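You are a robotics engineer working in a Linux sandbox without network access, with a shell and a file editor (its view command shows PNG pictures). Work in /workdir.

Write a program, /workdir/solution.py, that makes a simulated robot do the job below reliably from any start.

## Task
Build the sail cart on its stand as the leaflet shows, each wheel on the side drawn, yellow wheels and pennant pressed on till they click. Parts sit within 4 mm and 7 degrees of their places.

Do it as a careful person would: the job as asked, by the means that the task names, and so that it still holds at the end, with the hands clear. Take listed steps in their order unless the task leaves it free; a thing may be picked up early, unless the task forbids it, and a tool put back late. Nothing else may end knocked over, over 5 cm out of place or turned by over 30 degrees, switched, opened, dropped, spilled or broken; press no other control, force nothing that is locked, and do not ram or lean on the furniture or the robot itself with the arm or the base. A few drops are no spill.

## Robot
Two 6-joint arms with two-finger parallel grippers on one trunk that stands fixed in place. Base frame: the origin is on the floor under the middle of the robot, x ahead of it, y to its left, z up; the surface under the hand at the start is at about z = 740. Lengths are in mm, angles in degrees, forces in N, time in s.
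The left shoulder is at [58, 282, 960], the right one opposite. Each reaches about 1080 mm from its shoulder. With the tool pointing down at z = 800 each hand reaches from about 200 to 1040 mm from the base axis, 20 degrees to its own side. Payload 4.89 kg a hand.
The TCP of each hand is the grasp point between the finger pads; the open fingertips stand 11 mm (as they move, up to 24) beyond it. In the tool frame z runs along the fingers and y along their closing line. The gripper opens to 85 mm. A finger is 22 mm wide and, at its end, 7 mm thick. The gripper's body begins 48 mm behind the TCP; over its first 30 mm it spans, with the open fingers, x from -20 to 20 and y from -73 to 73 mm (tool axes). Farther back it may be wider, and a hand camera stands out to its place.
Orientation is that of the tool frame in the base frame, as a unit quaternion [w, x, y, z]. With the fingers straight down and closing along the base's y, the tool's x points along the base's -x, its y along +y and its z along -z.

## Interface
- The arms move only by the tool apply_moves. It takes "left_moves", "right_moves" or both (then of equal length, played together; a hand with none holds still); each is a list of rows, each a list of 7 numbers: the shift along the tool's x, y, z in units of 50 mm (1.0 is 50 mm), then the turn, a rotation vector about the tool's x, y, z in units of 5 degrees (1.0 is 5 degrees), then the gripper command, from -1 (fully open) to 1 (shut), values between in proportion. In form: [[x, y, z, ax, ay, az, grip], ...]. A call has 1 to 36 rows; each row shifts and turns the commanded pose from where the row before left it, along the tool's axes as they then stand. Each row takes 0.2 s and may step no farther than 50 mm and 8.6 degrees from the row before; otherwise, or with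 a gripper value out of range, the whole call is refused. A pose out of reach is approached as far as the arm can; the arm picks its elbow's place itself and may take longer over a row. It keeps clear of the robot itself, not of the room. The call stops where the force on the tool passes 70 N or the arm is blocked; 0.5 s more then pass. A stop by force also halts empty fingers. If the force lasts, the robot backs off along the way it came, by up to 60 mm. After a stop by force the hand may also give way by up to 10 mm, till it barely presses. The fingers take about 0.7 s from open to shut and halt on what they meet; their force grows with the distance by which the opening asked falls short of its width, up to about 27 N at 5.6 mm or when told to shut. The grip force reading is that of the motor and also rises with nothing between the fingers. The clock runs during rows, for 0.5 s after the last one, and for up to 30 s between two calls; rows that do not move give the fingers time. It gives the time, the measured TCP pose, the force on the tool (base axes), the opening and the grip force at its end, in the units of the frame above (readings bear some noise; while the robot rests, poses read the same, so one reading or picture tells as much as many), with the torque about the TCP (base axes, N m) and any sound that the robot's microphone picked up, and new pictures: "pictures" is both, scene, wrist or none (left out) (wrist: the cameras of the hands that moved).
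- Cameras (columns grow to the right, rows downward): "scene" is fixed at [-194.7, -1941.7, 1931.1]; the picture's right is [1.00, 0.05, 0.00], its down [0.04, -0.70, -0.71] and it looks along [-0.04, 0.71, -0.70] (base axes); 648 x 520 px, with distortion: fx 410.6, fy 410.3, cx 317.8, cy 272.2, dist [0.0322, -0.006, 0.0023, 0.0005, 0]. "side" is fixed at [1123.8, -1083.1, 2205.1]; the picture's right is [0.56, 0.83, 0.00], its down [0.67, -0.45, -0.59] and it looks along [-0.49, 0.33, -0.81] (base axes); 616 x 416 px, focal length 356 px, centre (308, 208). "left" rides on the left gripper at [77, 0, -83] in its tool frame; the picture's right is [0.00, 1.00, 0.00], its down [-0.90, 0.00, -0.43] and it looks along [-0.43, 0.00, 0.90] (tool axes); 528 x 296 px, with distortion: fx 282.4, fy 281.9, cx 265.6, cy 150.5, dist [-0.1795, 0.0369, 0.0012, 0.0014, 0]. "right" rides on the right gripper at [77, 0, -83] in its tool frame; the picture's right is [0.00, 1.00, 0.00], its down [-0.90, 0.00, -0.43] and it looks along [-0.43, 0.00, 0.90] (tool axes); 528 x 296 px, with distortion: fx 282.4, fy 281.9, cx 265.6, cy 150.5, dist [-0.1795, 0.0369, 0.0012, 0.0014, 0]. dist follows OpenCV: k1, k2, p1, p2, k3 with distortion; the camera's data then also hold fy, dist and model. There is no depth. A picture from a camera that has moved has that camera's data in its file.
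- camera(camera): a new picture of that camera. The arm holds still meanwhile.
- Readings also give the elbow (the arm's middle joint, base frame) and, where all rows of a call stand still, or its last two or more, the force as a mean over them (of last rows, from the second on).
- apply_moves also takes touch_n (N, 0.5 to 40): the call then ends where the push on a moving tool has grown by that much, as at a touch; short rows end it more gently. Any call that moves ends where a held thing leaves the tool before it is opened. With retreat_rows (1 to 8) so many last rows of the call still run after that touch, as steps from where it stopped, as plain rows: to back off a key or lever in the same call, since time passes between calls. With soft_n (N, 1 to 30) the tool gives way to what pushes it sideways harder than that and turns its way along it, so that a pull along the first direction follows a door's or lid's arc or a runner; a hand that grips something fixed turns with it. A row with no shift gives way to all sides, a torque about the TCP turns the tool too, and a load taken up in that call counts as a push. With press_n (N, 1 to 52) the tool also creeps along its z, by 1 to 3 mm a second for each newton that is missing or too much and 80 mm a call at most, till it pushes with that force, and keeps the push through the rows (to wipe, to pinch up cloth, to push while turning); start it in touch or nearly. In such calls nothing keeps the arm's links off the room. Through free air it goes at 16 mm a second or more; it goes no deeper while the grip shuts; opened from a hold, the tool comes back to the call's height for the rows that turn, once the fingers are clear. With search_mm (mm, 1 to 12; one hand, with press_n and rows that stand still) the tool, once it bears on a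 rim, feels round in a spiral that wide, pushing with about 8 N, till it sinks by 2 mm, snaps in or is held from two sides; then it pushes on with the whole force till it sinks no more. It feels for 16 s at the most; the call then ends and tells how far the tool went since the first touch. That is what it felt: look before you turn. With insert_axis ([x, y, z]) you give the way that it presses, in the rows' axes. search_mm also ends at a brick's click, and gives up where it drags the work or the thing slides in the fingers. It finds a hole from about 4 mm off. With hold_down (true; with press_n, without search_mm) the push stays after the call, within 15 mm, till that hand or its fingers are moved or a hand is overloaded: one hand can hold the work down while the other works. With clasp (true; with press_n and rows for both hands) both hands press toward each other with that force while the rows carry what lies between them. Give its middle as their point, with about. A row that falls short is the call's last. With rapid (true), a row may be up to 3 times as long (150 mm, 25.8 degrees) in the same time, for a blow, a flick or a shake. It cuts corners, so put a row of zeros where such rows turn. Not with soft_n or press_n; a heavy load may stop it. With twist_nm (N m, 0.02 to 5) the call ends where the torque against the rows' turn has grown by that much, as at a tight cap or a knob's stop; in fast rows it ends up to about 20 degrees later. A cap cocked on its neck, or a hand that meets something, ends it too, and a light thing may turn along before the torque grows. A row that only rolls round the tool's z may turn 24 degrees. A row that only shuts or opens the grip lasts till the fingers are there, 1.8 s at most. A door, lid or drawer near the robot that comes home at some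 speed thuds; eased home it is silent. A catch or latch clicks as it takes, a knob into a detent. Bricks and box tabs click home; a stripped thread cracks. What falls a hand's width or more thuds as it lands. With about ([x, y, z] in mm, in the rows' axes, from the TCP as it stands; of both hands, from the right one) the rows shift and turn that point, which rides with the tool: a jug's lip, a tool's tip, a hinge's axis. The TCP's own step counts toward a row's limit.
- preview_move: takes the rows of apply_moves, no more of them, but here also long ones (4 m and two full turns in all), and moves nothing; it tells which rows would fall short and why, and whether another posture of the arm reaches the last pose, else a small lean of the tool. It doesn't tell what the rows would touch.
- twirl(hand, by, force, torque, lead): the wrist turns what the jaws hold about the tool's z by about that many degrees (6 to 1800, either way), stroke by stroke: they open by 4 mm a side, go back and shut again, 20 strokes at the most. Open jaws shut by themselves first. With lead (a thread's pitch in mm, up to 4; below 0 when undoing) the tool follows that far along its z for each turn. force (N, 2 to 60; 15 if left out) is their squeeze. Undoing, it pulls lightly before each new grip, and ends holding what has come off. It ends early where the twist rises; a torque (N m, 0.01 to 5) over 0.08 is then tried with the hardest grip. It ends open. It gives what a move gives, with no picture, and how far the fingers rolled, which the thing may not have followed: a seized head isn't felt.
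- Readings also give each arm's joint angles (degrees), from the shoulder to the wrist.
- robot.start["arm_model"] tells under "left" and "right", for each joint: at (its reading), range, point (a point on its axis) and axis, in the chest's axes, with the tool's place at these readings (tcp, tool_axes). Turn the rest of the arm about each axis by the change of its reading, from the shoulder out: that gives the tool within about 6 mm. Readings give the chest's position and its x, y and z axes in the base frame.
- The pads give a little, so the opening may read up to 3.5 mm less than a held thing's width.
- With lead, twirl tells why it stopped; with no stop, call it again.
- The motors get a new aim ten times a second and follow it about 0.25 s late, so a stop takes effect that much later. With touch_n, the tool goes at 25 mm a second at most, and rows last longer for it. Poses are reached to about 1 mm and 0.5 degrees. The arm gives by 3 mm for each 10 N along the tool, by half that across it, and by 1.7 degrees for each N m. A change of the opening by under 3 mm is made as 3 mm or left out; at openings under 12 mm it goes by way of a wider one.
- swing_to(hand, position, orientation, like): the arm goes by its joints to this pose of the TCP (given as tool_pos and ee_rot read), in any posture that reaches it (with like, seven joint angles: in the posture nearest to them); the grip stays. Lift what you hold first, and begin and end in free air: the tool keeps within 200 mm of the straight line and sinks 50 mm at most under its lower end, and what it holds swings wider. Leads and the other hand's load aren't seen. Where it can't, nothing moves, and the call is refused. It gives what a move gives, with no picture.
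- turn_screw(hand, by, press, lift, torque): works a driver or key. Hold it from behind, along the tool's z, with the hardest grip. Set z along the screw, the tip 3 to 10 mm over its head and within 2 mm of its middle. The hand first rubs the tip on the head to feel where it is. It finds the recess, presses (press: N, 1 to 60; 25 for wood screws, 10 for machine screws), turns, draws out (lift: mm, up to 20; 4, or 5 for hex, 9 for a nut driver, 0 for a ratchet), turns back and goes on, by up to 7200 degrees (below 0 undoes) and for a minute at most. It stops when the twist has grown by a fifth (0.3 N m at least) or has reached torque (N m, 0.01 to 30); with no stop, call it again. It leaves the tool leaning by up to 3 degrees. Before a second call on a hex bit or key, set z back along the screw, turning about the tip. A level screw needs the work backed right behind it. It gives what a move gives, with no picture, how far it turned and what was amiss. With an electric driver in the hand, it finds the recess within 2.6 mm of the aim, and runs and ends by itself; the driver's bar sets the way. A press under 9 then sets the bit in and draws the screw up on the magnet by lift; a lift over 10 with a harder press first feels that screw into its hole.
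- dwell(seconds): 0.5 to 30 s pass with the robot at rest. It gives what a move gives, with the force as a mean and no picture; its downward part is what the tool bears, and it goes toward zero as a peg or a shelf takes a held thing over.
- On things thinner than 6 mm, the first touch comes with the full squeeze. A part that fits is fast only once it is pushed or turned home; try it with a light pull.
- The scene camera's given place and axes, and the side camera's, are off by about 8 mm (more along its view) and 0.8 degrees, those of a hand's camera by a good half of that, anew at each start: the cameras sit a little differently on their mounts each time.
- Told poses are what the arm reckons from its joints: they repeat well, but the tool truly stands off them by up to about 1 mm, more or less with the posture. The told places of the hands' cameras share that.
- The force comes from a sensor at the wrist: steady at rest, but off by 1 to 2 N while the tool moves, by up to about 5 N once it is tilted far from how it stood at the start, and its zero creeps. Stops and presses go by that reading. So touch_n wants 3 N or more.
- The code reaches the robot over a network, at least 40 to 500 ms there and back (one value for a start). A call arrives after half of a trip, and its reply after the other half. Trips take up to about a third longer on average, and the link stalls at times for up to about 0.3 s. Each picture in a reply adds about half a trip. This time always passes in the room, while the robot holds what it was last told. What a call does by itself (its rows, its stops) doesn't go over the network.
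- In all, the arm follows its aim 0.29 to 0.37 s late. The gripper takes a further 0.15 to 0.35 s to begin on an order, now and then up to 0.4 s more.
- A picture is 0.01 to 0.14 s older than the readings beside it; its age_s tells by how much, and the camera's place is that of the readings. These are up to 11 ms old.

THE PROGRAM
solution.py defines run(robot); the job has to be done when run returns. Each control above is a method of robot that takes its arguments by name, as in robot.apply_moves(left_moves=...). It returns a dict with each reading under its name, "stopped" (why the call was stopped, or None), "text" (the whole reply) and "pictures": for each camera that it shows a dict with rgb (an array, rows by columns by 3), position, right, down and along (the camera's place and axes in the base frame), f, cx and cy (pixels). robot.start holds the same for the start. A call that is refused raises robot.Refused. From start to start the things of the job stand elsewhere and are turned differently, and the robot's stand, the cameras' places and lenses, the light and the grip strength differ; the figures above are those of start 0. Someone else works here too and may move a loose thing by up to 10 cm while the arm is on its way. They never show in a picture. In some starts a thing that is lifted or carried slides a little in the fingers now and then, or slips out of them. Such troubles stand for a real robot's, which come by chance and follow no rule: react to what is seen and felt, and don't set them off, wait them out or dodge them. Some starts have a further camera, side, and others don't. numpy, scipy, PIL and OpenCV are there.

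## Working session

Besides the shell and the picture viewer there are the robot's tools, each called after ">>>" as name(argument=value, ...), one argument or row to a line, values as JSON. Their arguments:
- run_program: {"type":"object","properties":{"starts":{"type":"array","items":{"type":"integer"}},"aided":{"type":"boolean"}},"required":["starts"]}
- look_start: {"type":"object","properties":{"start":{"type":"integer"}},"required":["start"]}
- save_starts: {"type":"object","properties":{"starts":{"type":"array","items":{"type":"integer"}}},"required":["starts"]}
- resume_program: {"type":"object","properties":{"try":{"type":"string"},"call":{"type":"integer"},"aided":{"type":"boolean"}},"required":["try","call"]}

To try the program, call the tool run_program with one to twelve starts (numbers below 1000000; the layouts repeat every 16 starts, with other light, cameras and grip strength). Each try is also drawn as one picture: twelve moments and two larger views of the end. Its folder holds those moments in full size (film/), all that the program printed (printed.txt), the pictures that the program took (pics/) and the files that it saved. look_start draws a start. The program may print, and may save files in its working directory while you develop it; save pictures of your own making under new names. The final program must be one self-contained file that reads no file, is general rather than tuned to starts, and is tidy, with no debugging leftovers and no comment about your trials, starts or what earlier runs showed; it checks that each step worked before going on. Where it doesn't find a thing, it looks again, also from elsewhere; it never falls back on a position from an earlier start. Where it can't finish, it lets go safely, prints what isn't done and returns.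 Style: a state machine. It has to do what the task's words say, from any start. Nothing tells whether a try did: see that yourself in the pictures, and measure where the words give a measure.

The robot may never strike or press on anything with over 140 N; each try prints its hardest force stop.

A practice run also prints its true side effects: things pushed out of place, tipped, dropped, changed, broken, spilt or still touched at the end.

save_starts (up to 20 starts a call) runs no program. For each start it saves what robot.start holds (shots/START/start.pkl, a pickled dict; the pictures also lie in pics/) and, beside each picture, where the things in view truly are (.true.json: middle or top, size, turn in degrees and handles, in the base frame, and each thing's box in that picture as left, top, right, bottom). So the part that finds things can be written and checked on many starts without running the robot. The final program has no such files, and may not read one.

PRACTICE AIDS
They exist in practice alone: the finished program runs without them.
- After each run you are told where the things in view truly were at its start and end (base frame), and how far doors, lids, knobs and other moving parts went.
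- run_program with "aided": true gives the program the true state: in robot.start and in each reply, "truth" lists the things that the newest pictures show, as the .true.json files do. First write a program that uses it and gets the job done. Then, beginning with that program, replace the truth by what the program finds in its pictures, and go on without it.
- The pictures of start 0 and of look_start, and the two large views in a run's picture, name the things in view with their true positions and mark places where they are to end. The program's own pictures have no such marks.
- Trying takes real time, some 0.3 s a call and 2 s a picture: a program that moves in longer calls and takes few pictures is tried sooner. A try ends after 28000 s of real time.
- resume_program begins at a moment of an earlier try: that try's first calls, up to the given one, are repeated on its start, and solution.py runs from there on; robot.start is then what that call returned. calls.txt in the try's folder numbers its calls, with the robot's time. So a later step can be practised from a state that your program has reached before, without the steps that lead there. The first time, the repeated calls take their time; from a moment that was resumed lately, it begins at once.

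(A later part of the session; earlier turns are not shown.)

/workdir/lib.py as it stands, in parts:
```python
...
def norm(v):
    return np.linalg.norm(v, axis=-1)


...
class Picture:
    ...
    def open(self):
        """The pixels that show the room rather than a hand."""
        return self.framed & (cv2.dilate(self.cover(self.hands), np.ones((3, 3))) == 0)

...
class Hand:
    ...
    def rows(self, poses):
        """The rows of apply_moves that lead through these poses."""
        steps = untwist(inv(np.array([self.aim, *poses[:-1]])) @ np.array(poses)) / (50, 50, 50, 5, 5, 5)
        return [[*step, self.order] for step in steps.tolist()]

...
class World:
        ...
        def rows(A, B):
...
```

>>> run_program(
  starts=[200,201,202,203,204,205,206,207,208,209,210,211],
)

```text
start 200: the program ran to its end; ended at 1587 s after 866 calls; force stops 0; side effects: none; picture: runs/024_start200/film.png
truly, at the start (base frame, mm): wheel axle middle [531.0, 265.0, 803.0], turned -46.0 degrees; axle bead middle [612.0, 270.0, 757.0], turned 128.0 degrees; wheel axle middle [642.0, 328.0, 803.0], turned -19.0 degrees; axle bead middle [694.0, 108.0, 757.0], turned -64.0 degrees; cart mast middle [775.0, -195.0, 840.0], turned -90.0 degrees; striped sail middle [746.0, -315.0, 811.0], turned 180.0 degrees; cart seat middle [793.0, -63.0, 774.0], turned -91.0 degrees; cart nose middle [812.0, -289.0, 764.0], turned 64.0 degrees; cart wheel middle [751.0, 11.0, 757.0], turned 25.0 degrees; cart wheel middle [754.0, 411.0, 757.0], turned -35.0 degrees; cart chassis middle [675.0, -5.0, 793.0], turned -90.0 degrees; sail cart board middle [675.0, -5.0, 766.0], turned -90.0 degrees
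truly, at the end (base frame, mm): wheel axle middle [674.0, 54.0, 780.0], turned 89.0 degrees; axle bead middle [710.0, 54.0, 780.0], turned -91.0 degrees; wheel axle middle [672.0, -66.0, 780.0], turned 89.0 degrees; axle bead middle [708.0, -66.0, 780.0], turned -91.0 degrees; cart mast middle [675.0, -24.0, 878.0], turned -90.0 degrees; striped sail middle [675.0, -23.0, 897.0], turned -90.0 degrees; cart seat middle [675.0, 47.0, 813.0], turned -91.0 degrees; cart nose middle [674.0, -82.0, 803.0], turned -90.0 degrees; cart wheel middle [721.0, -66.0, 780.0], turned 89.0 degrees; cart wheel middle [723.0, 54.0, 780.0], turned -91.0 degrees; mast pennant middle [675.0, -36.0, 968.0], turned -91.0 degrees
truly, parts that move: brown mailer front wall turns from 90 (shut) to 0 (open) degrees: 0 at the start, 0 to 0 on the way, 0 at the end
carry: the bead left the fingers

start 201: the program ran to its end; ended at 1837 s after 919 calls; force stops 0; side effects: none; picture: runs/024_start201/film.png
truly, at the start (base frame, mm): wheel axle middle [531.0, 134.0, 797.0], turned -87.0 degrees; axle bead middle [869.0, 167.0, 757.0], turned -94.0 degrees; wheel axle middle [614.0, -9.0, 803.0], turned 37.0 degrees; axle bead middle [836.0, 231.0, 757.0], turned -179.0 degrees; cart mast middle [825.0, -95.0, 840.0], turned -90.0 degrees; striped sail middle [796.0, -215.0, 811.0], turned 180.0 degrees; cart seat middle [829.0, 105.0, 774.0], turned 93.0 degrees; cart nose middle [671.0, -201.0, 765.0], turned -152.0 degrees; cart wheel middle [653.0, 480.0, 757.0], turned 45.0 degrees; cart wheel middle [755.0, 291.0, 757.0], turned 157.0 degrees; mast pennant middle [867.0, -244.0, 756.0], turned 91.0 degrees; cart chassis middle [725.0, 95.0, 793.0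], turned -90.0 degrees
truly, at the end (base frame, mm): wheel axle middle [723.0, 155.0, 780.0], turned 90.0 degrees; axle bead middle [760.0, 155.0, 780.0], turned -90.0 degrees; wheel axle middle [724.0, 35.0, 780.0], turned 90.0 degrees; axle bead middle [760.0, 35.0, 780.0], turned 90.0 degrees; cart mast middle [726.0, 77.0, 878.0], turned -90.0 degrees; striped sail middle [726.0, 78.0, 897.0], turned -90.0 degrees; cart seat middle [725.0, 148.0, 813.0], turned -90.0 degrees; cart nose middle [726.0, 18.0, 803.0], turned -90.0 degrees; cart wheel middle [772.0, 155.0, 780.0], turned 90.0 degrees; cart wheel middle [772.0, 35.0, 780.0], turned -90.0 degrees; mast pennant middle [726.0, 64.0, 968.0], turned -90.0 degrees
carry: the bead left the fingers
carry: the nose left the fingers
carry: the sail left the fingers

start 202: the program ran to its end; ended at 1860 s after 836 calls; force stops 0; side effects: none; picture: runs/024_start202/film.png
truly, at the start (base frame, mm): wheel axle middle [764.0, 517.0, 803.0], turned 76.0 degrees; axle bead middle [766.0, 399.0, 757.0], turned -59.0 degrees; wheel axle middle [879.0, 477.0, 803.0], turned 70.0 degrees; axle bead middle [839.0, 383.0, 757.0], turned -168.0 degrees; cart mast middle [875.0, -45.0, 840.0], turned -90.0 degrees; striped sail middle [846.0, -165.0, 811.0], turned 180.0 degrees; cart seat middle [655.0, -19.0, 774.0], turned -100.0 degrees; cart nose middle [650.0, -157.0, 764.0], turned -99.0 degrees; cart wheel middle [822.0, 312.0, 757.0], turned 157.0 degrees; cart wheel middle [845.0, 170.0, 757.0], turned -109.0 degrees; mast pennant middle [660.0, -211.0, 756.0], turned 18.0 degrees; cart chassis middle [775.0, 145.0, 793.0], turned -90.0 degrees
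truly, at the end (base frame, mm): wheel axle middle [773.0, 85.0, 780.0], turned -90.0 degrees; axle bead middle [809.0, 205.0, 780.0], turned -90.0 degrees; wheel axle middle [773.0, 205.0, 780.0], turned -90.0 degrees; cart mast middle [775.0, 127.0, 878.0], turned -91.0 degrees; striped sail middle [775.0, 128.0, 897.0], turned -91.0 degrees; cart seat middle [775.0, 198.0, 813.0], turned -90.0 degrees; cart nose middle [774.0, 68.0, 803.0], turned -90.0 degrees; cart wheel middle [821.0, 85.0, 780.0], turned 90.0 degrees; cart wheel middle [822.0, 205.0, 780.0], turned 90.0 degrees; mast pennant middle [775.0, 115.0, 968.0], turned -91.0 degrees
carry: the pennant left the fingers

start 203: the program ran to its end; ended at 1791 s after 766 calls; force stops 0; side effects: none; picture: runs/024_start203/film.png
truly, at the start (base frame, mm): wheel axle middle [685.0, 330.0, 803.0], turned 16.0 degrees; axle bead middle [699.0, 249.0, 757.0], turned 3.0 degrees; wheel axle middle [592.0, 61.0, 803.0], turned 115.0 degrees; axle bead middle [591.0, 207.0, 757.0], turned 171.0 degrees; cart mast middle [825.0, -195.0, 840.0], turned -90.0 degrees; striped sail middle [796.0, -315.0, 811.0], turned 180.0 degrees; cart seat middle [592.0, -37.0, 774.0], turned 29.0 degrees; cart nose middle [567.0, -375.0, 764.0], turned -143.0 degrees; cart wheel middle [884.0, 328.0, 757.0], turned 132.0 degrees; cart wheel middle [842.0, -122.0, 757.0], turned 166.0 degrees; mast pennant middle [700.0, -340.0, 756.0], turned -136.0 degrees; cart chassis middle [725.0, -5.0, 793.0], turned -90.0 degrees; sail cart board middle [725.0, -5.0, 766.0], turned -90.0 degrees
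truly, at the end (base frame, mm): wheel axle middle [723.0, -65.0, 780.0], turned 90.0 degrees; axle bead middle [759.0, -65.0, 780.0], turned 90.0 degrees; wheel axle middle [723.0, 55.0, 780.0], turned -90.0 degrees; axle bead middle [760.0, 55.0, 780.0], turned -90.0 degrees; cart mast middle [725.0, -23.0, 878.0], turned -90.0 degrees; striped sail middle [725.0, -23.0, 897.0], turned -90.0 degrees; cart seat middle [725.0, 48.0, 813.0], turned -90.0 degrees; cart nose middle [725.0, -82.0, 803.0], turned -90.0 degrees; cart wheel middle [772.0, 55.0, 780.0], turned 90.0 degrees; cart wheel middle [772.0, -65.0, 780.0], turned -90.0 degrees

start 204: the program ran to its end; ended at 1576 s after 880 calls; force stops 0; side effects: none; picture: runs/024_start204/film.png
truly, at the start (base frame, mm): wheel axle middle [697.0, 192.0, 803.0], turned -174.0 degrees; axle bead middle [731.0, 444.0, 757.0], turned -26.0 degrees; wheel axle middle [545.0, 167.0, 803.0], turned -60.0 degrees; axle bead middle [742.0, 405.0, 757.0], turned 36.0 degrees; cart mast middle [775.0, -145.0, 840.0], turned -90.0 degrees; striped sail middle [746.0, -265.0, 811.0], turned 180.0 degrees; cart seat middle [571.0, -109.0, 775.0], turned -73.0 degrees; cart nose middle [542.0, -319.0, 764.0], turned 177.0 degrees; cart wheel middle [540.0, 321.0, 757.0], turned -150.0 degrees; cart wheel middle [816.0, 196.0, 757.0], turned 178.0 degrees; mast pennant middle [813.0, -222.0, 756.0], turned -119.0 degrees; cart chassis middle [675.0, 45.0, 793.0], turned -90.0 degrees; sail cart board middle [675.0, 45.0, 766.0], turned -90.0 degrees
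truly, at the end (base frame, mm): wheel axle middle [674.0, -16.0, 780.0], turned 90.0 degrees; wheel axle middle [673.0, 104.0, 780.0], turned 90.0 degrees; axle bead middle [709.0, 105.0, 780.0], turned 90.0 degrees; cart mast middle [676.0, 27.0, 878.0], turned -89.0 degrees; striped sail middle [676.0, 28.0, 897.0], turned -89.0 degrees; cart seat middle [675.0, 97.0, 813.0], turned -90.0 degrees; cart nose middle [676.0, -33.0, 803.0], turned -90.0 degrees; cart wheel middle [722.0, 105.0, 780.0], turned 90.0 degrees; cart wheel middle [723.0, -15.0, 780.0], turned 90.0 degrees; mast pennant middle [676.0, 14.0, 968.0], turned -90.0 degrees
insert: the bead sticks on its way in
carry: the yellow wheel left the fingers
carry: the yellow wheel left the fingers
insert: the mast does not go in

start 205: the program ran to its end; ended at 1505 s after 788 calls; force stops 0; side effects: none; picture: runs/024_start205/film.png
truly, at the start (base frame, mm): wheel axle middle [762.0, 242.0, 803.0], turned -8.0 degrees; axle bead middle [668.0, 405.0, 757.0], turned 61.0 degrees; wheel axle middle [824.0, 128.0, 803.0], turned -28.0 degrees; axle bead middle [738.0, 145.0, 757.0], turned -116.0 degrees; cart mast middle [825.0, -145.0, 840.0], turned -90.0 degrees; striped sail middle [796.0, -265.0, 811.0], turned 180.0 degrees; cart seat middle [729.0, -137.0, 774.0], turned 130.0 degrees; cart nose middle [637.0, -287.0, 764.0], turned 55.0 degrees; cart wheel middle [689.0, 321.0, 757.0], turned 8.0 degrees; cart wheel middle [592.0, 101.0, 757.0], turned 98.0 degrees; mast pennant middle [560.0, -171.0, 755.0], turned -112.0 degrees; cart chassis middle [725.0, 45.0, 793.0], turned -90.0 degrees; sail cart board middle [725.0, 45.0, 766.0], turned -90.0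 degrees
truly, at the end (base frame, mm): wheel axle middle [722.0, -15.0, 780.0], turned 89.0 degrees; axle bead middle [758.0, -15.0, 780.0], turned 89.0 degrees; wheel axle middle [724.0, 105.0, 780.0], turned -91.0 degrees; axle bead middle [760.0, 105.0, 780.0], turned -91.0 degrees; cart mast middle [725.0, 27.0, 878.0], turned -91.0 degrees; striped sail middle [724.0, 29.0, 897.0], turned -91.0 degrees; cart seat middle [725.0, 98.0, 813.0], turned -91.0 degrees; cart nose middle [724.0, -31.0, 803.0], turned -90.0 degrees; cart wheel middle [772.0, 105.0, 780.0], turned 89.0 degrees; cart wheel middle [771.0, -15.0, 780.0], turned 89.0 degrees; mast pennant middle [724.0, 15.0, 968.0], turned -91.0 degrees
truly, parts that move: brown mailer front wall turns from 90 (shut) to 0 (open) degrees: 0 at the start, 0 to 0 on the way, 0 at the end

start 206: the program ran to its end; ended at 1600 s after 814 calls; force stops 0; side effects: none; picture: runs/024_start206/film.png
truly, at the start (base frame, mm): wheel axle middle [593.0, 265.0, 803.0], turned -162.0 degrees; axle bead middle [545.0, 344.0, 746.0], turned -128.0 degrees; wheel axle middle [560.0, 49.0, 803.0], turned -15.0 degrees; axle bead middle [758.0, 536.0, 746.0], turned 1.0 degrees; cart mast middle [825.0, -95.0, 840.0], turned -90.0 degrees; striped sail middle [796.0, -215.0, 811.0], turned 180.0 degrees; cart seat middle [694.0, -96.0, 774.0], turned -111.0 degrees; cart nose middle [578.0, -171.0, 764.0], turned -101.0 degrees; cart wheel middle [844.0, 209.0, 757.0], turned -144.0 degrees; cart wheel middle [698.0, 502.0, 757.0], turned 44.0 degrees; mast pennant middle [846.0, -249.0, 756.0], turned 100.0 degrees; cart chassis middle [725.0, 95.0, 793.0], turned -90.0 degrees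; sail cart board middle [725.0, 95.0, 766.0], turned -90.0 degrees
truly, at the end (base frame, mm): wheel axle middle [724.0, 155.0, 780.0], turned -90.0 degrees; wheel axle middle [723.0, 34.0, 780.0], turned 90.0 degrees; axle bead middle [761.0, 154.0, 780.0], turned -90.0 degrees; cart mast middle [725.0, 76.0, 878.0], turned -91.0 degrees; striped sail middle [725.0, 77.0, 897.0], turned -91.0 degrees; cart seat middle [726.0, 147.0, 813.0], turned -90.0 degrees; cart nose middle [725.0, 17.0, 803.0], turned -91.0 degrees; cart wheel middle [772.0, 34.0, 780.0], turned 90.0 degrees; cart wheel middle [773.0, 154.0, 780.0], turned -90.0 degrees; mast pennant middle [725.0, 64.0, 968.0], turned -90.0 degrees
carry: the yellow wheel left the fingers
carry: the yellow wheel left the fingers

start 207: the program ran to its end; ended at 1523 s after 835 calls; force stops 0; side effects: none; picture: runs/024_start207/film.png
truly, at the start (base frame, mm): wheel axle middle [707.0, 152.0, 803.0], turned 110.0 degrees; wheel axle middle [652.0, -26.0, 803.0], turned -22.0 degrees; axle bead middle [560.0, 200.0, 757.0], turned 150.0 degrees; cart mast middle [675.0, -145.0, 840.0], turned -90.0 degrees; striped sail middle [646.0, -265.0, 811.0], turned -180.0 degrees; cart seat middle [379.0, -300.0, 765.0], turned 152.0 degrees; cart nose middle [585.0, -297.0, 764.0], turned -70.0 degrees; cart wheel middle [512.0, 435.0, 757.0], turned -39.0 degrees; cart wheel middle [646.0, 420.0, 757.0], turned 151.0 degrees; mast pennant middle [735.0, -198.0, 755.0], turned -11.0 degrees; cart chassis middle [575.0, 45.0, 793.0], turned -90.0 degrees; sail cart board middle [575.0, 45.0, 766.0], turned -90.0 degrees
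truly, at the end (base frame, mm): wheel axle middle [574.0, -16.0, 780.0], turned 90.0 degrees; axle bead middle [609.0, 104.0, 780.0], turned -90.0 degrees; wheel axle middle [573.0, 104.0, 780.0], turned 90.0 degrees; axle bead middle [610.0, -16.0, 780.0], turned -90.0 degrees; cart mast middle [575.0, 26.0, 878.0], turned -89.0 degrees; striped sail middle [575.0, 27.0, 897.0], turned -89.0 degrees; cart seat middle [575.0, 97.0, 813.0], turned -90.0 degrees; cart nose middle [576.0, -33.0, 803.0], turned -90.0 degrees; cart wheel middle [623.0, -16.0, 780.0], turned 90.0 degrees; cart wheel middle [621.0, 104.0, 780.0], turned 90.0 degrees; mast pennant middle [575.0, 14.0, 968.0], turned -90.0 degrees
pick: the bead is not between the fingers
pick: no free way for the left hand

start 208: the program ran to its end; ended at 1588 s after 784 calls; force stops 0; side effects: none; picture: runs/024_start208/film.png
truly, at the start (base frame, mm): wheel axle middle [691.0, 325.0, 803.0], turned 178.0 degrees; axle bead middle [607.0, 310.0, 757.0], turned 48.0 degrees; wheel axle middle [752.0, 489.0, 797.0], turned -69.0 degrees; axle bead middle [593.0, 107.0, 757.0], turned -43.0 degrees; cart mast middle [825.0, -145.0, 840.0], turned -90.0 degrees; striped sail middle [796.0, -265.0, 811.0], turned 180.0 degrees; cart seat middle [712.0, -350.0, 774.0], turned 173.0 degrees; cart nose middle [671.0, -256.0, 764.0], turned -117.0 degrees; cart wheel middle [815.0, 271.0, 757.0], turned 93.0 degrees; cart wheel middle [641.0, 431.0, 757.0], turned -169.0 degrees; mast pennant middle [570.0, -236.0, 756.0], turned -94.0 degrees; cart chassis middle [725.0, 45.0, 793.0], turned -90.0 degrees; sail cart board middle [725.0, 45.0, 766.0], turned -90.0 degrees
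truly, at the end (base frame, mm): wheel axle middle [723.0, -15.0, 780.0], turned -90.0 degrees; wheel axle middle [724.0, 105.0, 780.0], turned -90.0 degrees; axle bead middle [760.0, 105.0, 780.0], turned -90.0 degrees; cart mast middle [726.0, 27.0, 878.0], turned -90.0 degrees; striped sail middle [726.0, 29.0, 897.0], turned -90.0 degrees; cart seat middle [725.0, 98.0, 813.0], turned -91.0 degrees; cart nose middle [725.0, -32.0, 803.0], turned -90.0 degrees; cart wheel middle [772.0, -15.0, 780.0], turned -90.0 degrees; cart wheel middle [773.0, 105.0, 780.0], turned 90.0 degrees; mast pennant middle [726.0, 15.0, 968.0], turned -91.0 degrees
carry: the sail left the fingers

start 209: the program ran to its end; ended at 1585 s after 818 calls; force stops 0; side effects: none; picture: runs/024_start209/film.png
truly, at the start (base frame, mm): wheel axle middle [568.0, 512.0, 803.0], turned 111.0 degrees; axle bead middle [497.0, 335.0, 757.0], turned -156.0 degrees; wheel axle middle [739.0, 128.0, 803.0], turned 50.0 degrees; axle bead middle [460.0, 316.0, 757.0], turned 155.0 degrees; cart mast middle [725.0, -95.0, 840.0], turned -90.0 degrees; striped sail middle [696.0, -215.0, 811.0], turned 180.0 degrees; cart seat middle [506.0, -68.0, 774.0], turned 16.0 degrees; cart nose middle [552.0, -228.0, 764.0], turned 12.0 degrees; cart wheel middle [782.0, 465.0, 757.0], turned -88.0 degrees; cart wheel middle [490.0, 255.0, 757.0], turned 63.0 degrees; mast pennant middle [491.0, -166.0, 756.0], turned 51.0 degrees; cart chassis middle [625.0, 95.0, 793.0], turned -90.0 degrees; sail cart board middle [625.0, 95.0, 766.0], turned -90.0 degrees; sail cart leaflet middle [948.0, 17.0, 873.0], turned -83.0 degrees
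truly, at the end (base frame, mm): wheel axle middle [622.0, 35.0, 780.0], turned -90.0 degrees; axle bead middle [659.0, 35.0, 780.0], turned 90.0 degrees; wheel axle middle [623.0, 155.0, 780.0], turned -90.0 degrees; axle bead middle [660.0, 155.0, 780.0], turned 90.0 degrees; cart mast middle [625.0, 77.0, 878.0], turned -93.0 degrees; striped sail middle [624.0, 78.0, 897.0], turned -93.0 degrees; cart seat middle [625.0, 148.0, 813.0], turned -90.0 degrees; cart nose middle [624.0, 18.0, 803.0], turned -90.0 degrees; cart wheel middle [672.0, 155.0, 780.0], turned -90.0 degrees; cart wheel middle [671.0, 35.0, 780.0], turned 90.0 degrees; mast pennant middle [624.0, 64.0, 968.0], turned -90.0 degrees
truly, parts that move: brown mailer left front ear turns from 90 (shut) to 0 (open) degrees: -0 at the start, -0 to -0 on the way, -0 at the end; brown mailer front wall turns from 90 (shut) to 0 (open) degrees: 0 at the start, 0 to 0 on the way, 0 at the end
pick: the left hand fell short
pick: the left hand fell short
pick: the left hand fell short
insert: the pennant does not go in

start 210: the program ran to its end; ended at 1770 s after 848 calls; force stops 0; side effects: none; picture: runs/024_start210/film.png
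truly, at the start (base frame, mm): wheel axle middle [780.0, 286.0, 803.0], turned 49.0 degrees; axle bead middle [952.0, 405.0, 746.0], turned 89.0 degrees; wheel axle middle [582.0, 229.0, 797.0], turned -124.0 degrees; axle bead middle [900.0, 284.0, 757.0], turned -22.0 degrees; cart mast middle [875.0, -145.0, 840.0], turned -90.0 degrees; striped sail middle [846.0, -265.0, 811.0], turned 180.0 degrees; cart seat middle [614.0, -373.0, 774.0], turned 56.0 degrees; cart nose middle [626.0, -251.0, 764.0], turned -33.0 degrees; cart wheel middle [654.0, 396.0, 757.0], turned 168.0 degrees; cart wheel middle [599.0, 118.0, 756.0], turned 152.0 degrees; mast pennant middle [795.0, -184.0, 756.0], turned 23.0 degrees; cart chassis middle [775.0, 45.0, 793.0], turned -90.0 degrees
truly, at the end (base frame, mm): wheel axle middle [773.0, -16.0, 780.0], turned -90.0 degrees; axle bead middle [810.0, 104.0, 780.0], turned 90.0 degrees; wheel axle middle [773.0, 104.0, 780.0], turned 90.0 degrees; cart mast middle [775.0, 26.0, 878.0], turned -91.0 degrees; striped sail middle [775.0, 27.0, 897.0], turned -91.0 degrees; cart seat middle [775.0, 97.0, 813.0], turned -91.0 degrees; cart nose middle [775.0, -33.0, 803.0], turned -90.0 degrees; cart wheel middle [822.0, 104.0, 780.0], turned -90.0 degrees; cart wheel middle [822.0, -16.0, 780.0], turned -90.0 degrees
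nudge: no way to take the bead
nudge: no way to take the bead

start 211: the program ran to its end; ended at 1619 s after 776 calls; force stops 0; side effects: none; picture: runs/024_start211/film.png
truly, at the start (base frame, mm): wheel axle middle [480.0, 374.0, 797.0], turned -32.0 degrees; axle bead middle [655.0, 261.0, 757.0], turned 84.0 degrees; wheel axle middle [522.0, -11.0, 803.0], turned -18.0 degrees; axle bead middle [860.0, 326.0, 746.0], turned 0.0 degrees; cart mast middle [775.0, -95.0, 840.0], turned -90.0 degrees; striped sail middle [746.0, -215.0, 811.0], turned -180.0 degrees; cart seat middle [767.0, -36.0, 774.0], turned -31.0 degrees; cart nose middle [666.0, -148.0, 764.0], turned -172.0 degrees; cart wheel middle [779.0, 242.0, 757.0], turned 147.0 degrees; cart wheel middle [767.0, 89.0, 757.0], turned -35.0 degrees; mast pennant middle [659.0, -270.0, 756.0], turned 45.0 degrees; cart chassis middle [675.0, 95.0, 793.0], turned -90.0 degrees; sail cart board middle [675.0, 95.0, 766.0], turned -90.0 degrees
truly, at the end (base frame, mm): wheel axle middle [673.0, 156.0, 780.0], turned -90.0 degrees; axle bead middle [709.0, 36.0, 780.0], turned -90.0 degrees; wheel axle middle [673.0, 36.0, 780.0], turned 90.0 degrees; axle bead middle [709.0, 156.0, 780.0], turned -90.0 degrees; cart mast middle [675.0, 78.0, 878.0], turned -90.0 degrees; striped sail middle [674.0, 80.0, 897.0], turned -90.0 degrees; cart seat middle [675.0, 149.0, 813.0], turned -90.0 degrees; cart nose middle [674.0, 19.0, 803.0], turned -90.0 degrees; cart wheel middle [722.0, 156.0, 780.0], turned -90.0 degrees; cart wheel middle [722.0, 36.0, 780.0], turned -90.0 degrees; mast pennant middle [674.0, 66.0, 968.0], turned -90.0 degrees
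```

```bash
cd /workdir; cat t23.py; for s in 203 210 211; do ls runs/024_start$s; ls runs/024_start$s/film; ls runs/024_start$s/pics | tail -8; grep -c -i "snap" runs/024_start$s/calls.txt; done; head -c 1500 runs/024_start203/calls.txt
```

```text
from dv import *
import sys
run=sys.argv[1]; c=eval(sys.argv[2]); half=int(sys.argv[3]); ims=[]
for k in map(int,sys.argv[4:]):
    f=f'runs/{run}/p{k:03d}.pkl'; rig=restore(pickle.load(open(f,'rb'))['world']); p=loadpic(f,rig)
    ims.append(label(draw(p,[],c,half,300,1.0),f'{k} eye {p.eye.round()}'))
tile(ims,4)
calls.txt
film
film.png
pics
printed.txt
solution.py
00_0s.png
01_52s.png
02_94s.png
03_167s.png
04_274s.png
05_429s.png
06_607s.png
07_844s.png
08_1051s.png
09_1297s.png
10_1518s.png
11_1791s.png
800_right.json
800_right.png
821_left.json
821_left.png
825_left.json
825_left.png
828_left.json
828_left.png
0
calls.txt
film
film.png
pics
printed.txt
solution.py
00_0s.png
01_47s.png
02_112s.png
03_163s.png
04_267s.png
05_414s.png
06_636s.png
07_836s.png
08_1032s.png
09_1207s.png
10_1495s.png
11_1770s.png
883_right.json
883_right.png
904_left.json
904_left.png
908_left.json
908_left.png
911_left.json
911_left.png
0
calls.txt
film
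film.png
pics
printed.txt
solution.py
00_0s.png
01_49s.png
02_91s.png
03_164s.png
04_264s.png
05_368s.png
06_579s.png
07_757s.png
08_937s.png
09_1156s.png
10_1354s.png
11_1619s.png
814_right.json
814_right.png
831_left.json
831_left.png
834_left.json
834_left.png
837_left.json
837_left.png
0
1 2.1 s preview_move
2 5.1 s apply_moves
3 5.7 s preview_move
4 10.3 s apply_moves
5 10.8 s camera
6 12.4 s preview_move
7 18.6 s apply_moves
8 19.1 s camera
9 20.1 s preview_move
10 24.9 s apply_moves
11 25.4 s camera
12 26.5 s preview_move
13 33.4 s apply_moves
14 34.0 s camera
15 35.2 s preview_move
16 40.3 s apply_moves
17 40.8 s camera
18 41.9 s preview_move
19 46.6 s apply_moves
20 47.2 s preview_move
21 51.7 s apply_moves
22 52.2 s camera
23 53.7 s preview_move
24 60.3 s apply_moves
25 60.8 s camera
26 61.7 s preview_move
27 66.2 s apply_moves
28 66.7 s camera
29 67.7 s preview_move
30 74.5 s apply_moves
31 75.0 s camera
32 76.3 s preview_move
33 79.9 s apply_moves
34 80.4 s camera
35 81.5 s preview_move
36 86.7 s apply_moves
37 87.2 s camera
38 88.1 s preview_move
39 94.5 s apply_moves
40 95.0 s camera
41 95.9 s preview_move
42 98.6 s apply_moves
43 99.0 s camera
44 99.9 s preview_move
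45 105.7 s apply_moves
46 106.2 s camera
47 106.9 s preview_move
48 110.7 s apply_moves
49 111.3 s preview_move
50 115.3 s apply_moves
51 115.8 s camera
52 116.6 s preview_move
53 123.0 s apply_moves
54 123.6 s camera
55 124.4 s preview_move
56 132.8 s apply_moves
57 135.8 s apply_moves
58 136.3 s camera
59 137.2 s preview_move
60 143.6 s apply_moves
61 144.1 s camera
62 158.1 s preview_move
63 161.7 s apply_moves
64 162.3 s preview_move
65 166.8 s apply_moves
66 167.3 s camera
67 168.1 s preview_move
68 172.9 s apply_moves
69 173.4 s camera
70 175.5 s preview_move
71 181.6 s apply_move
```

View /workdir/runs/024_start210/film.png

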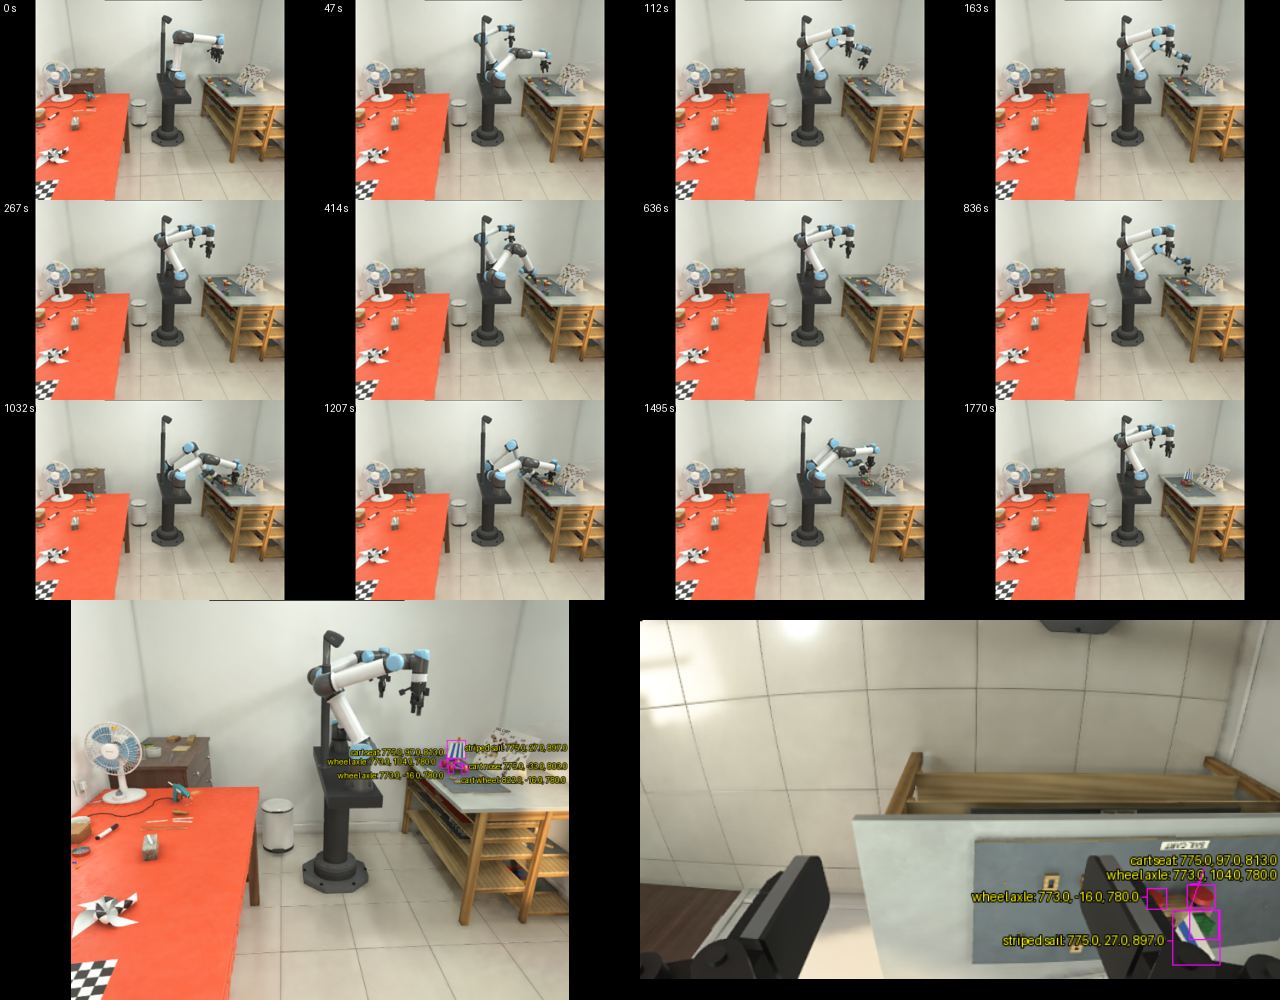

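```bash
cd /workdir; cat > t38.py <<'E'
import sys,glob,cv2,numpy as np,os
run=sys.argv[1]; n=int(sys.argv[2]); rows=[]
for s in sys.argv[3:]:
    fs=sorted(glob.glob(f'runs/{run}_start{s}/pics/*.png'),key=lambda f:int(os.path.basename(f).split('_')[0]))[-n:]
    ims=[]
    for f in fs:
        im=cv2.resize(cv2.imread(f),(528,296)); cv2.putText(im,f'{s} {os.path.basename(f)}',(4,16),0,0.55,(0,255,255),2); ims.append(im)
    rows.append(np.hstack(ims))
cv2.imwrite('v/a.png',np.vstack(rows))
E
python3 t38.py 024 3 203 210 211; cat runs/024_start210/pics/911_left.json
```

```text
{"position": [690.1, 163.8, 1014.9], "right": [-0.6882, -0.7178, 0.1054], "down": [-0.6848, 0.5946, -0.4213], "along": [0.2397, -0.3621, -0.9008], "f": 282.4, "cx": 265.6, "cy": 150.5, "fy": 281.9, "dist": [-0.1795, 0.0369, 0.0012, 0.0014, 0], "model": "radial", "age_s": 0.038}
```

View /workdir/v/a.png

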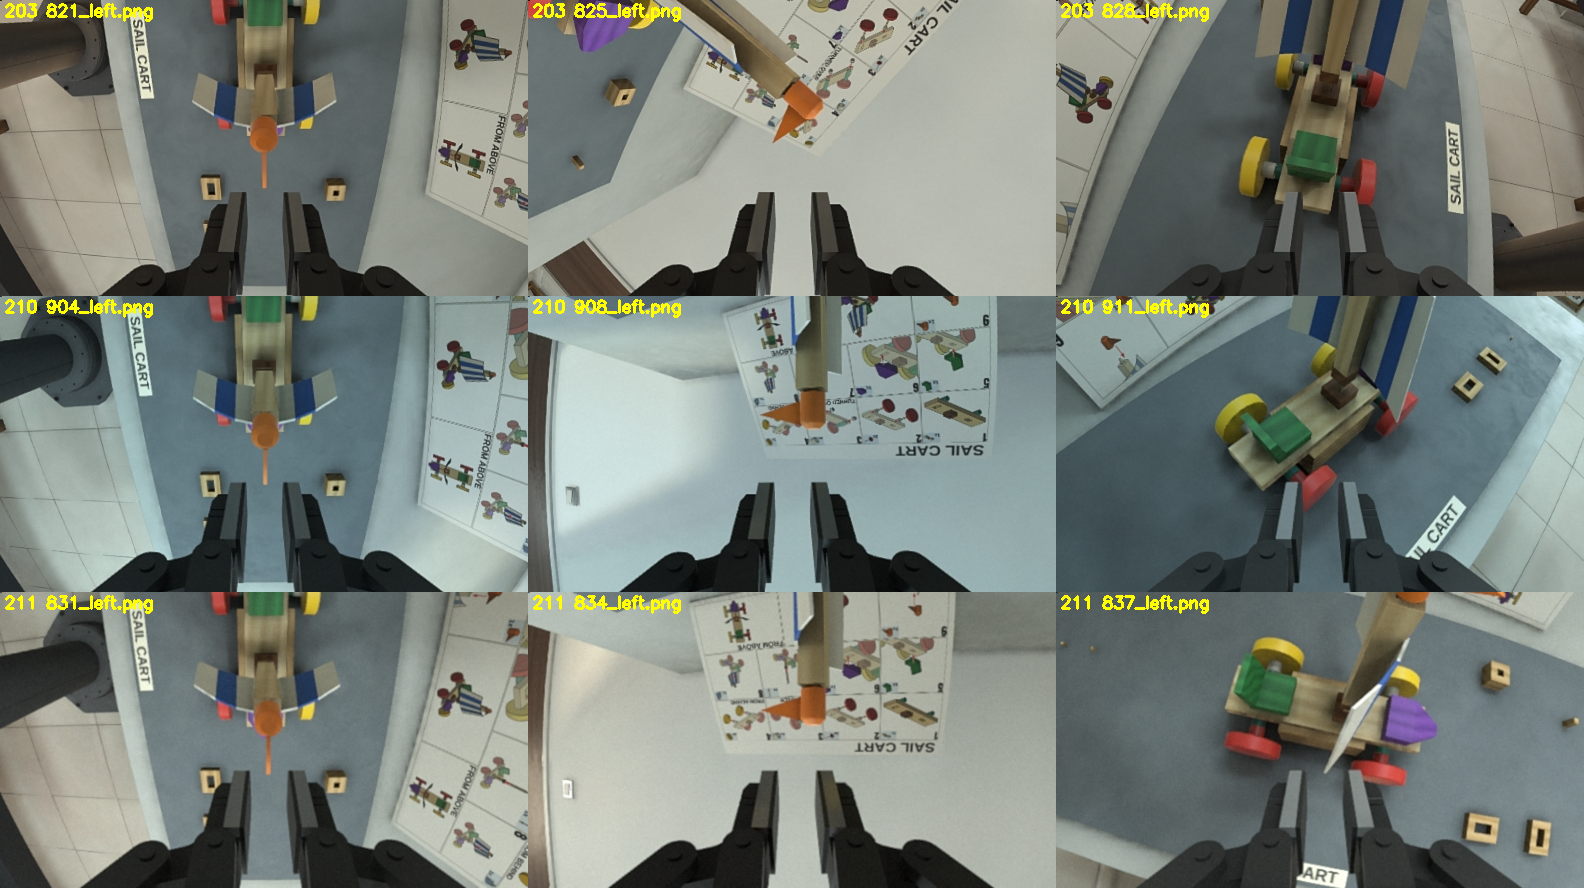

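```bash
cd /workdir; cat > t39.py <<'E'
import sys,glob,cv2,numpy as np,os,json
run=sys.argv[1]; rows=[]
for a in sys.argv[2:]:
    s,p=a.split(':'); P=np.array(eval(p),float)
    fs=sorted(glob.glob(f'runs/{run}_start{s}/pics/*.json'),key=lambda f:int(os.path.basename(f).split('_')[0]))
    last=int(os.path.basename(fs[-1]).split('_')[0]); c=[]
    for f in fs:
        k=int(os.path.basename(f).split('_')[0]); d=json.load(open(f))
        if k<0.6*last or 'position' not in d: continue
        R=np.array([d['right'],d['down'],d['along']]); v=P-np.array(d['position']); q=R@v
        if q[2]<50 or abs(q[0]/q[2])>0.95 or abs(q[1]/q[2])>0.45: continue
        uv=cv2.projectPoints(q[None],np.zeros(3),np.zeros(3),np.array([[d['f'],0,d['cx']],[0,d.get('fy',d['f']),d['cy']],[0,0,1]]),np.array(d.get('dist',[0]*5),float))[0].ravel()
        u=v/np.linalg.norm(v)
        c.append((np.linalg.norm(v)/150+3*abs(u[0])+max(0,u[1]*-2),k,f,uv,np.linalg.norm(v),d['f']))
    ims=[]
    for _,k,f,uv,dist,ff in sorted(sorted(c,key=lambda x:x[0])[:5],key=lambda x:x[1]):
        im=cv2.imread(f.replace('.json','.png')); z=150/(42*ff/dist)
        M=np.array([[z,0,150-z*uv[0]],[0,z,100-z*uv[1]]]); im=cv2.warpAffine(im,M,(300,200),flags=cv2.INTER_CUBIC)
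        cv2.putText(im,f'{s} call {k}/{last}',(4,16),0,0.5,(0,255,255),1); ims.append(im)
    ims+=[np.zeros((200,300,3),np.uint8)]*(5-len(ims)); rows.append(np.hstack(ims))
cv2.imwrite('v/a.png',np.vstack(rows))
E
python3 t39.py 024 202:809,85,780 204:709,-15,780 206:760,34,780 208:760,-15,780 210:810,-16,780
```

```text
(no output)
```

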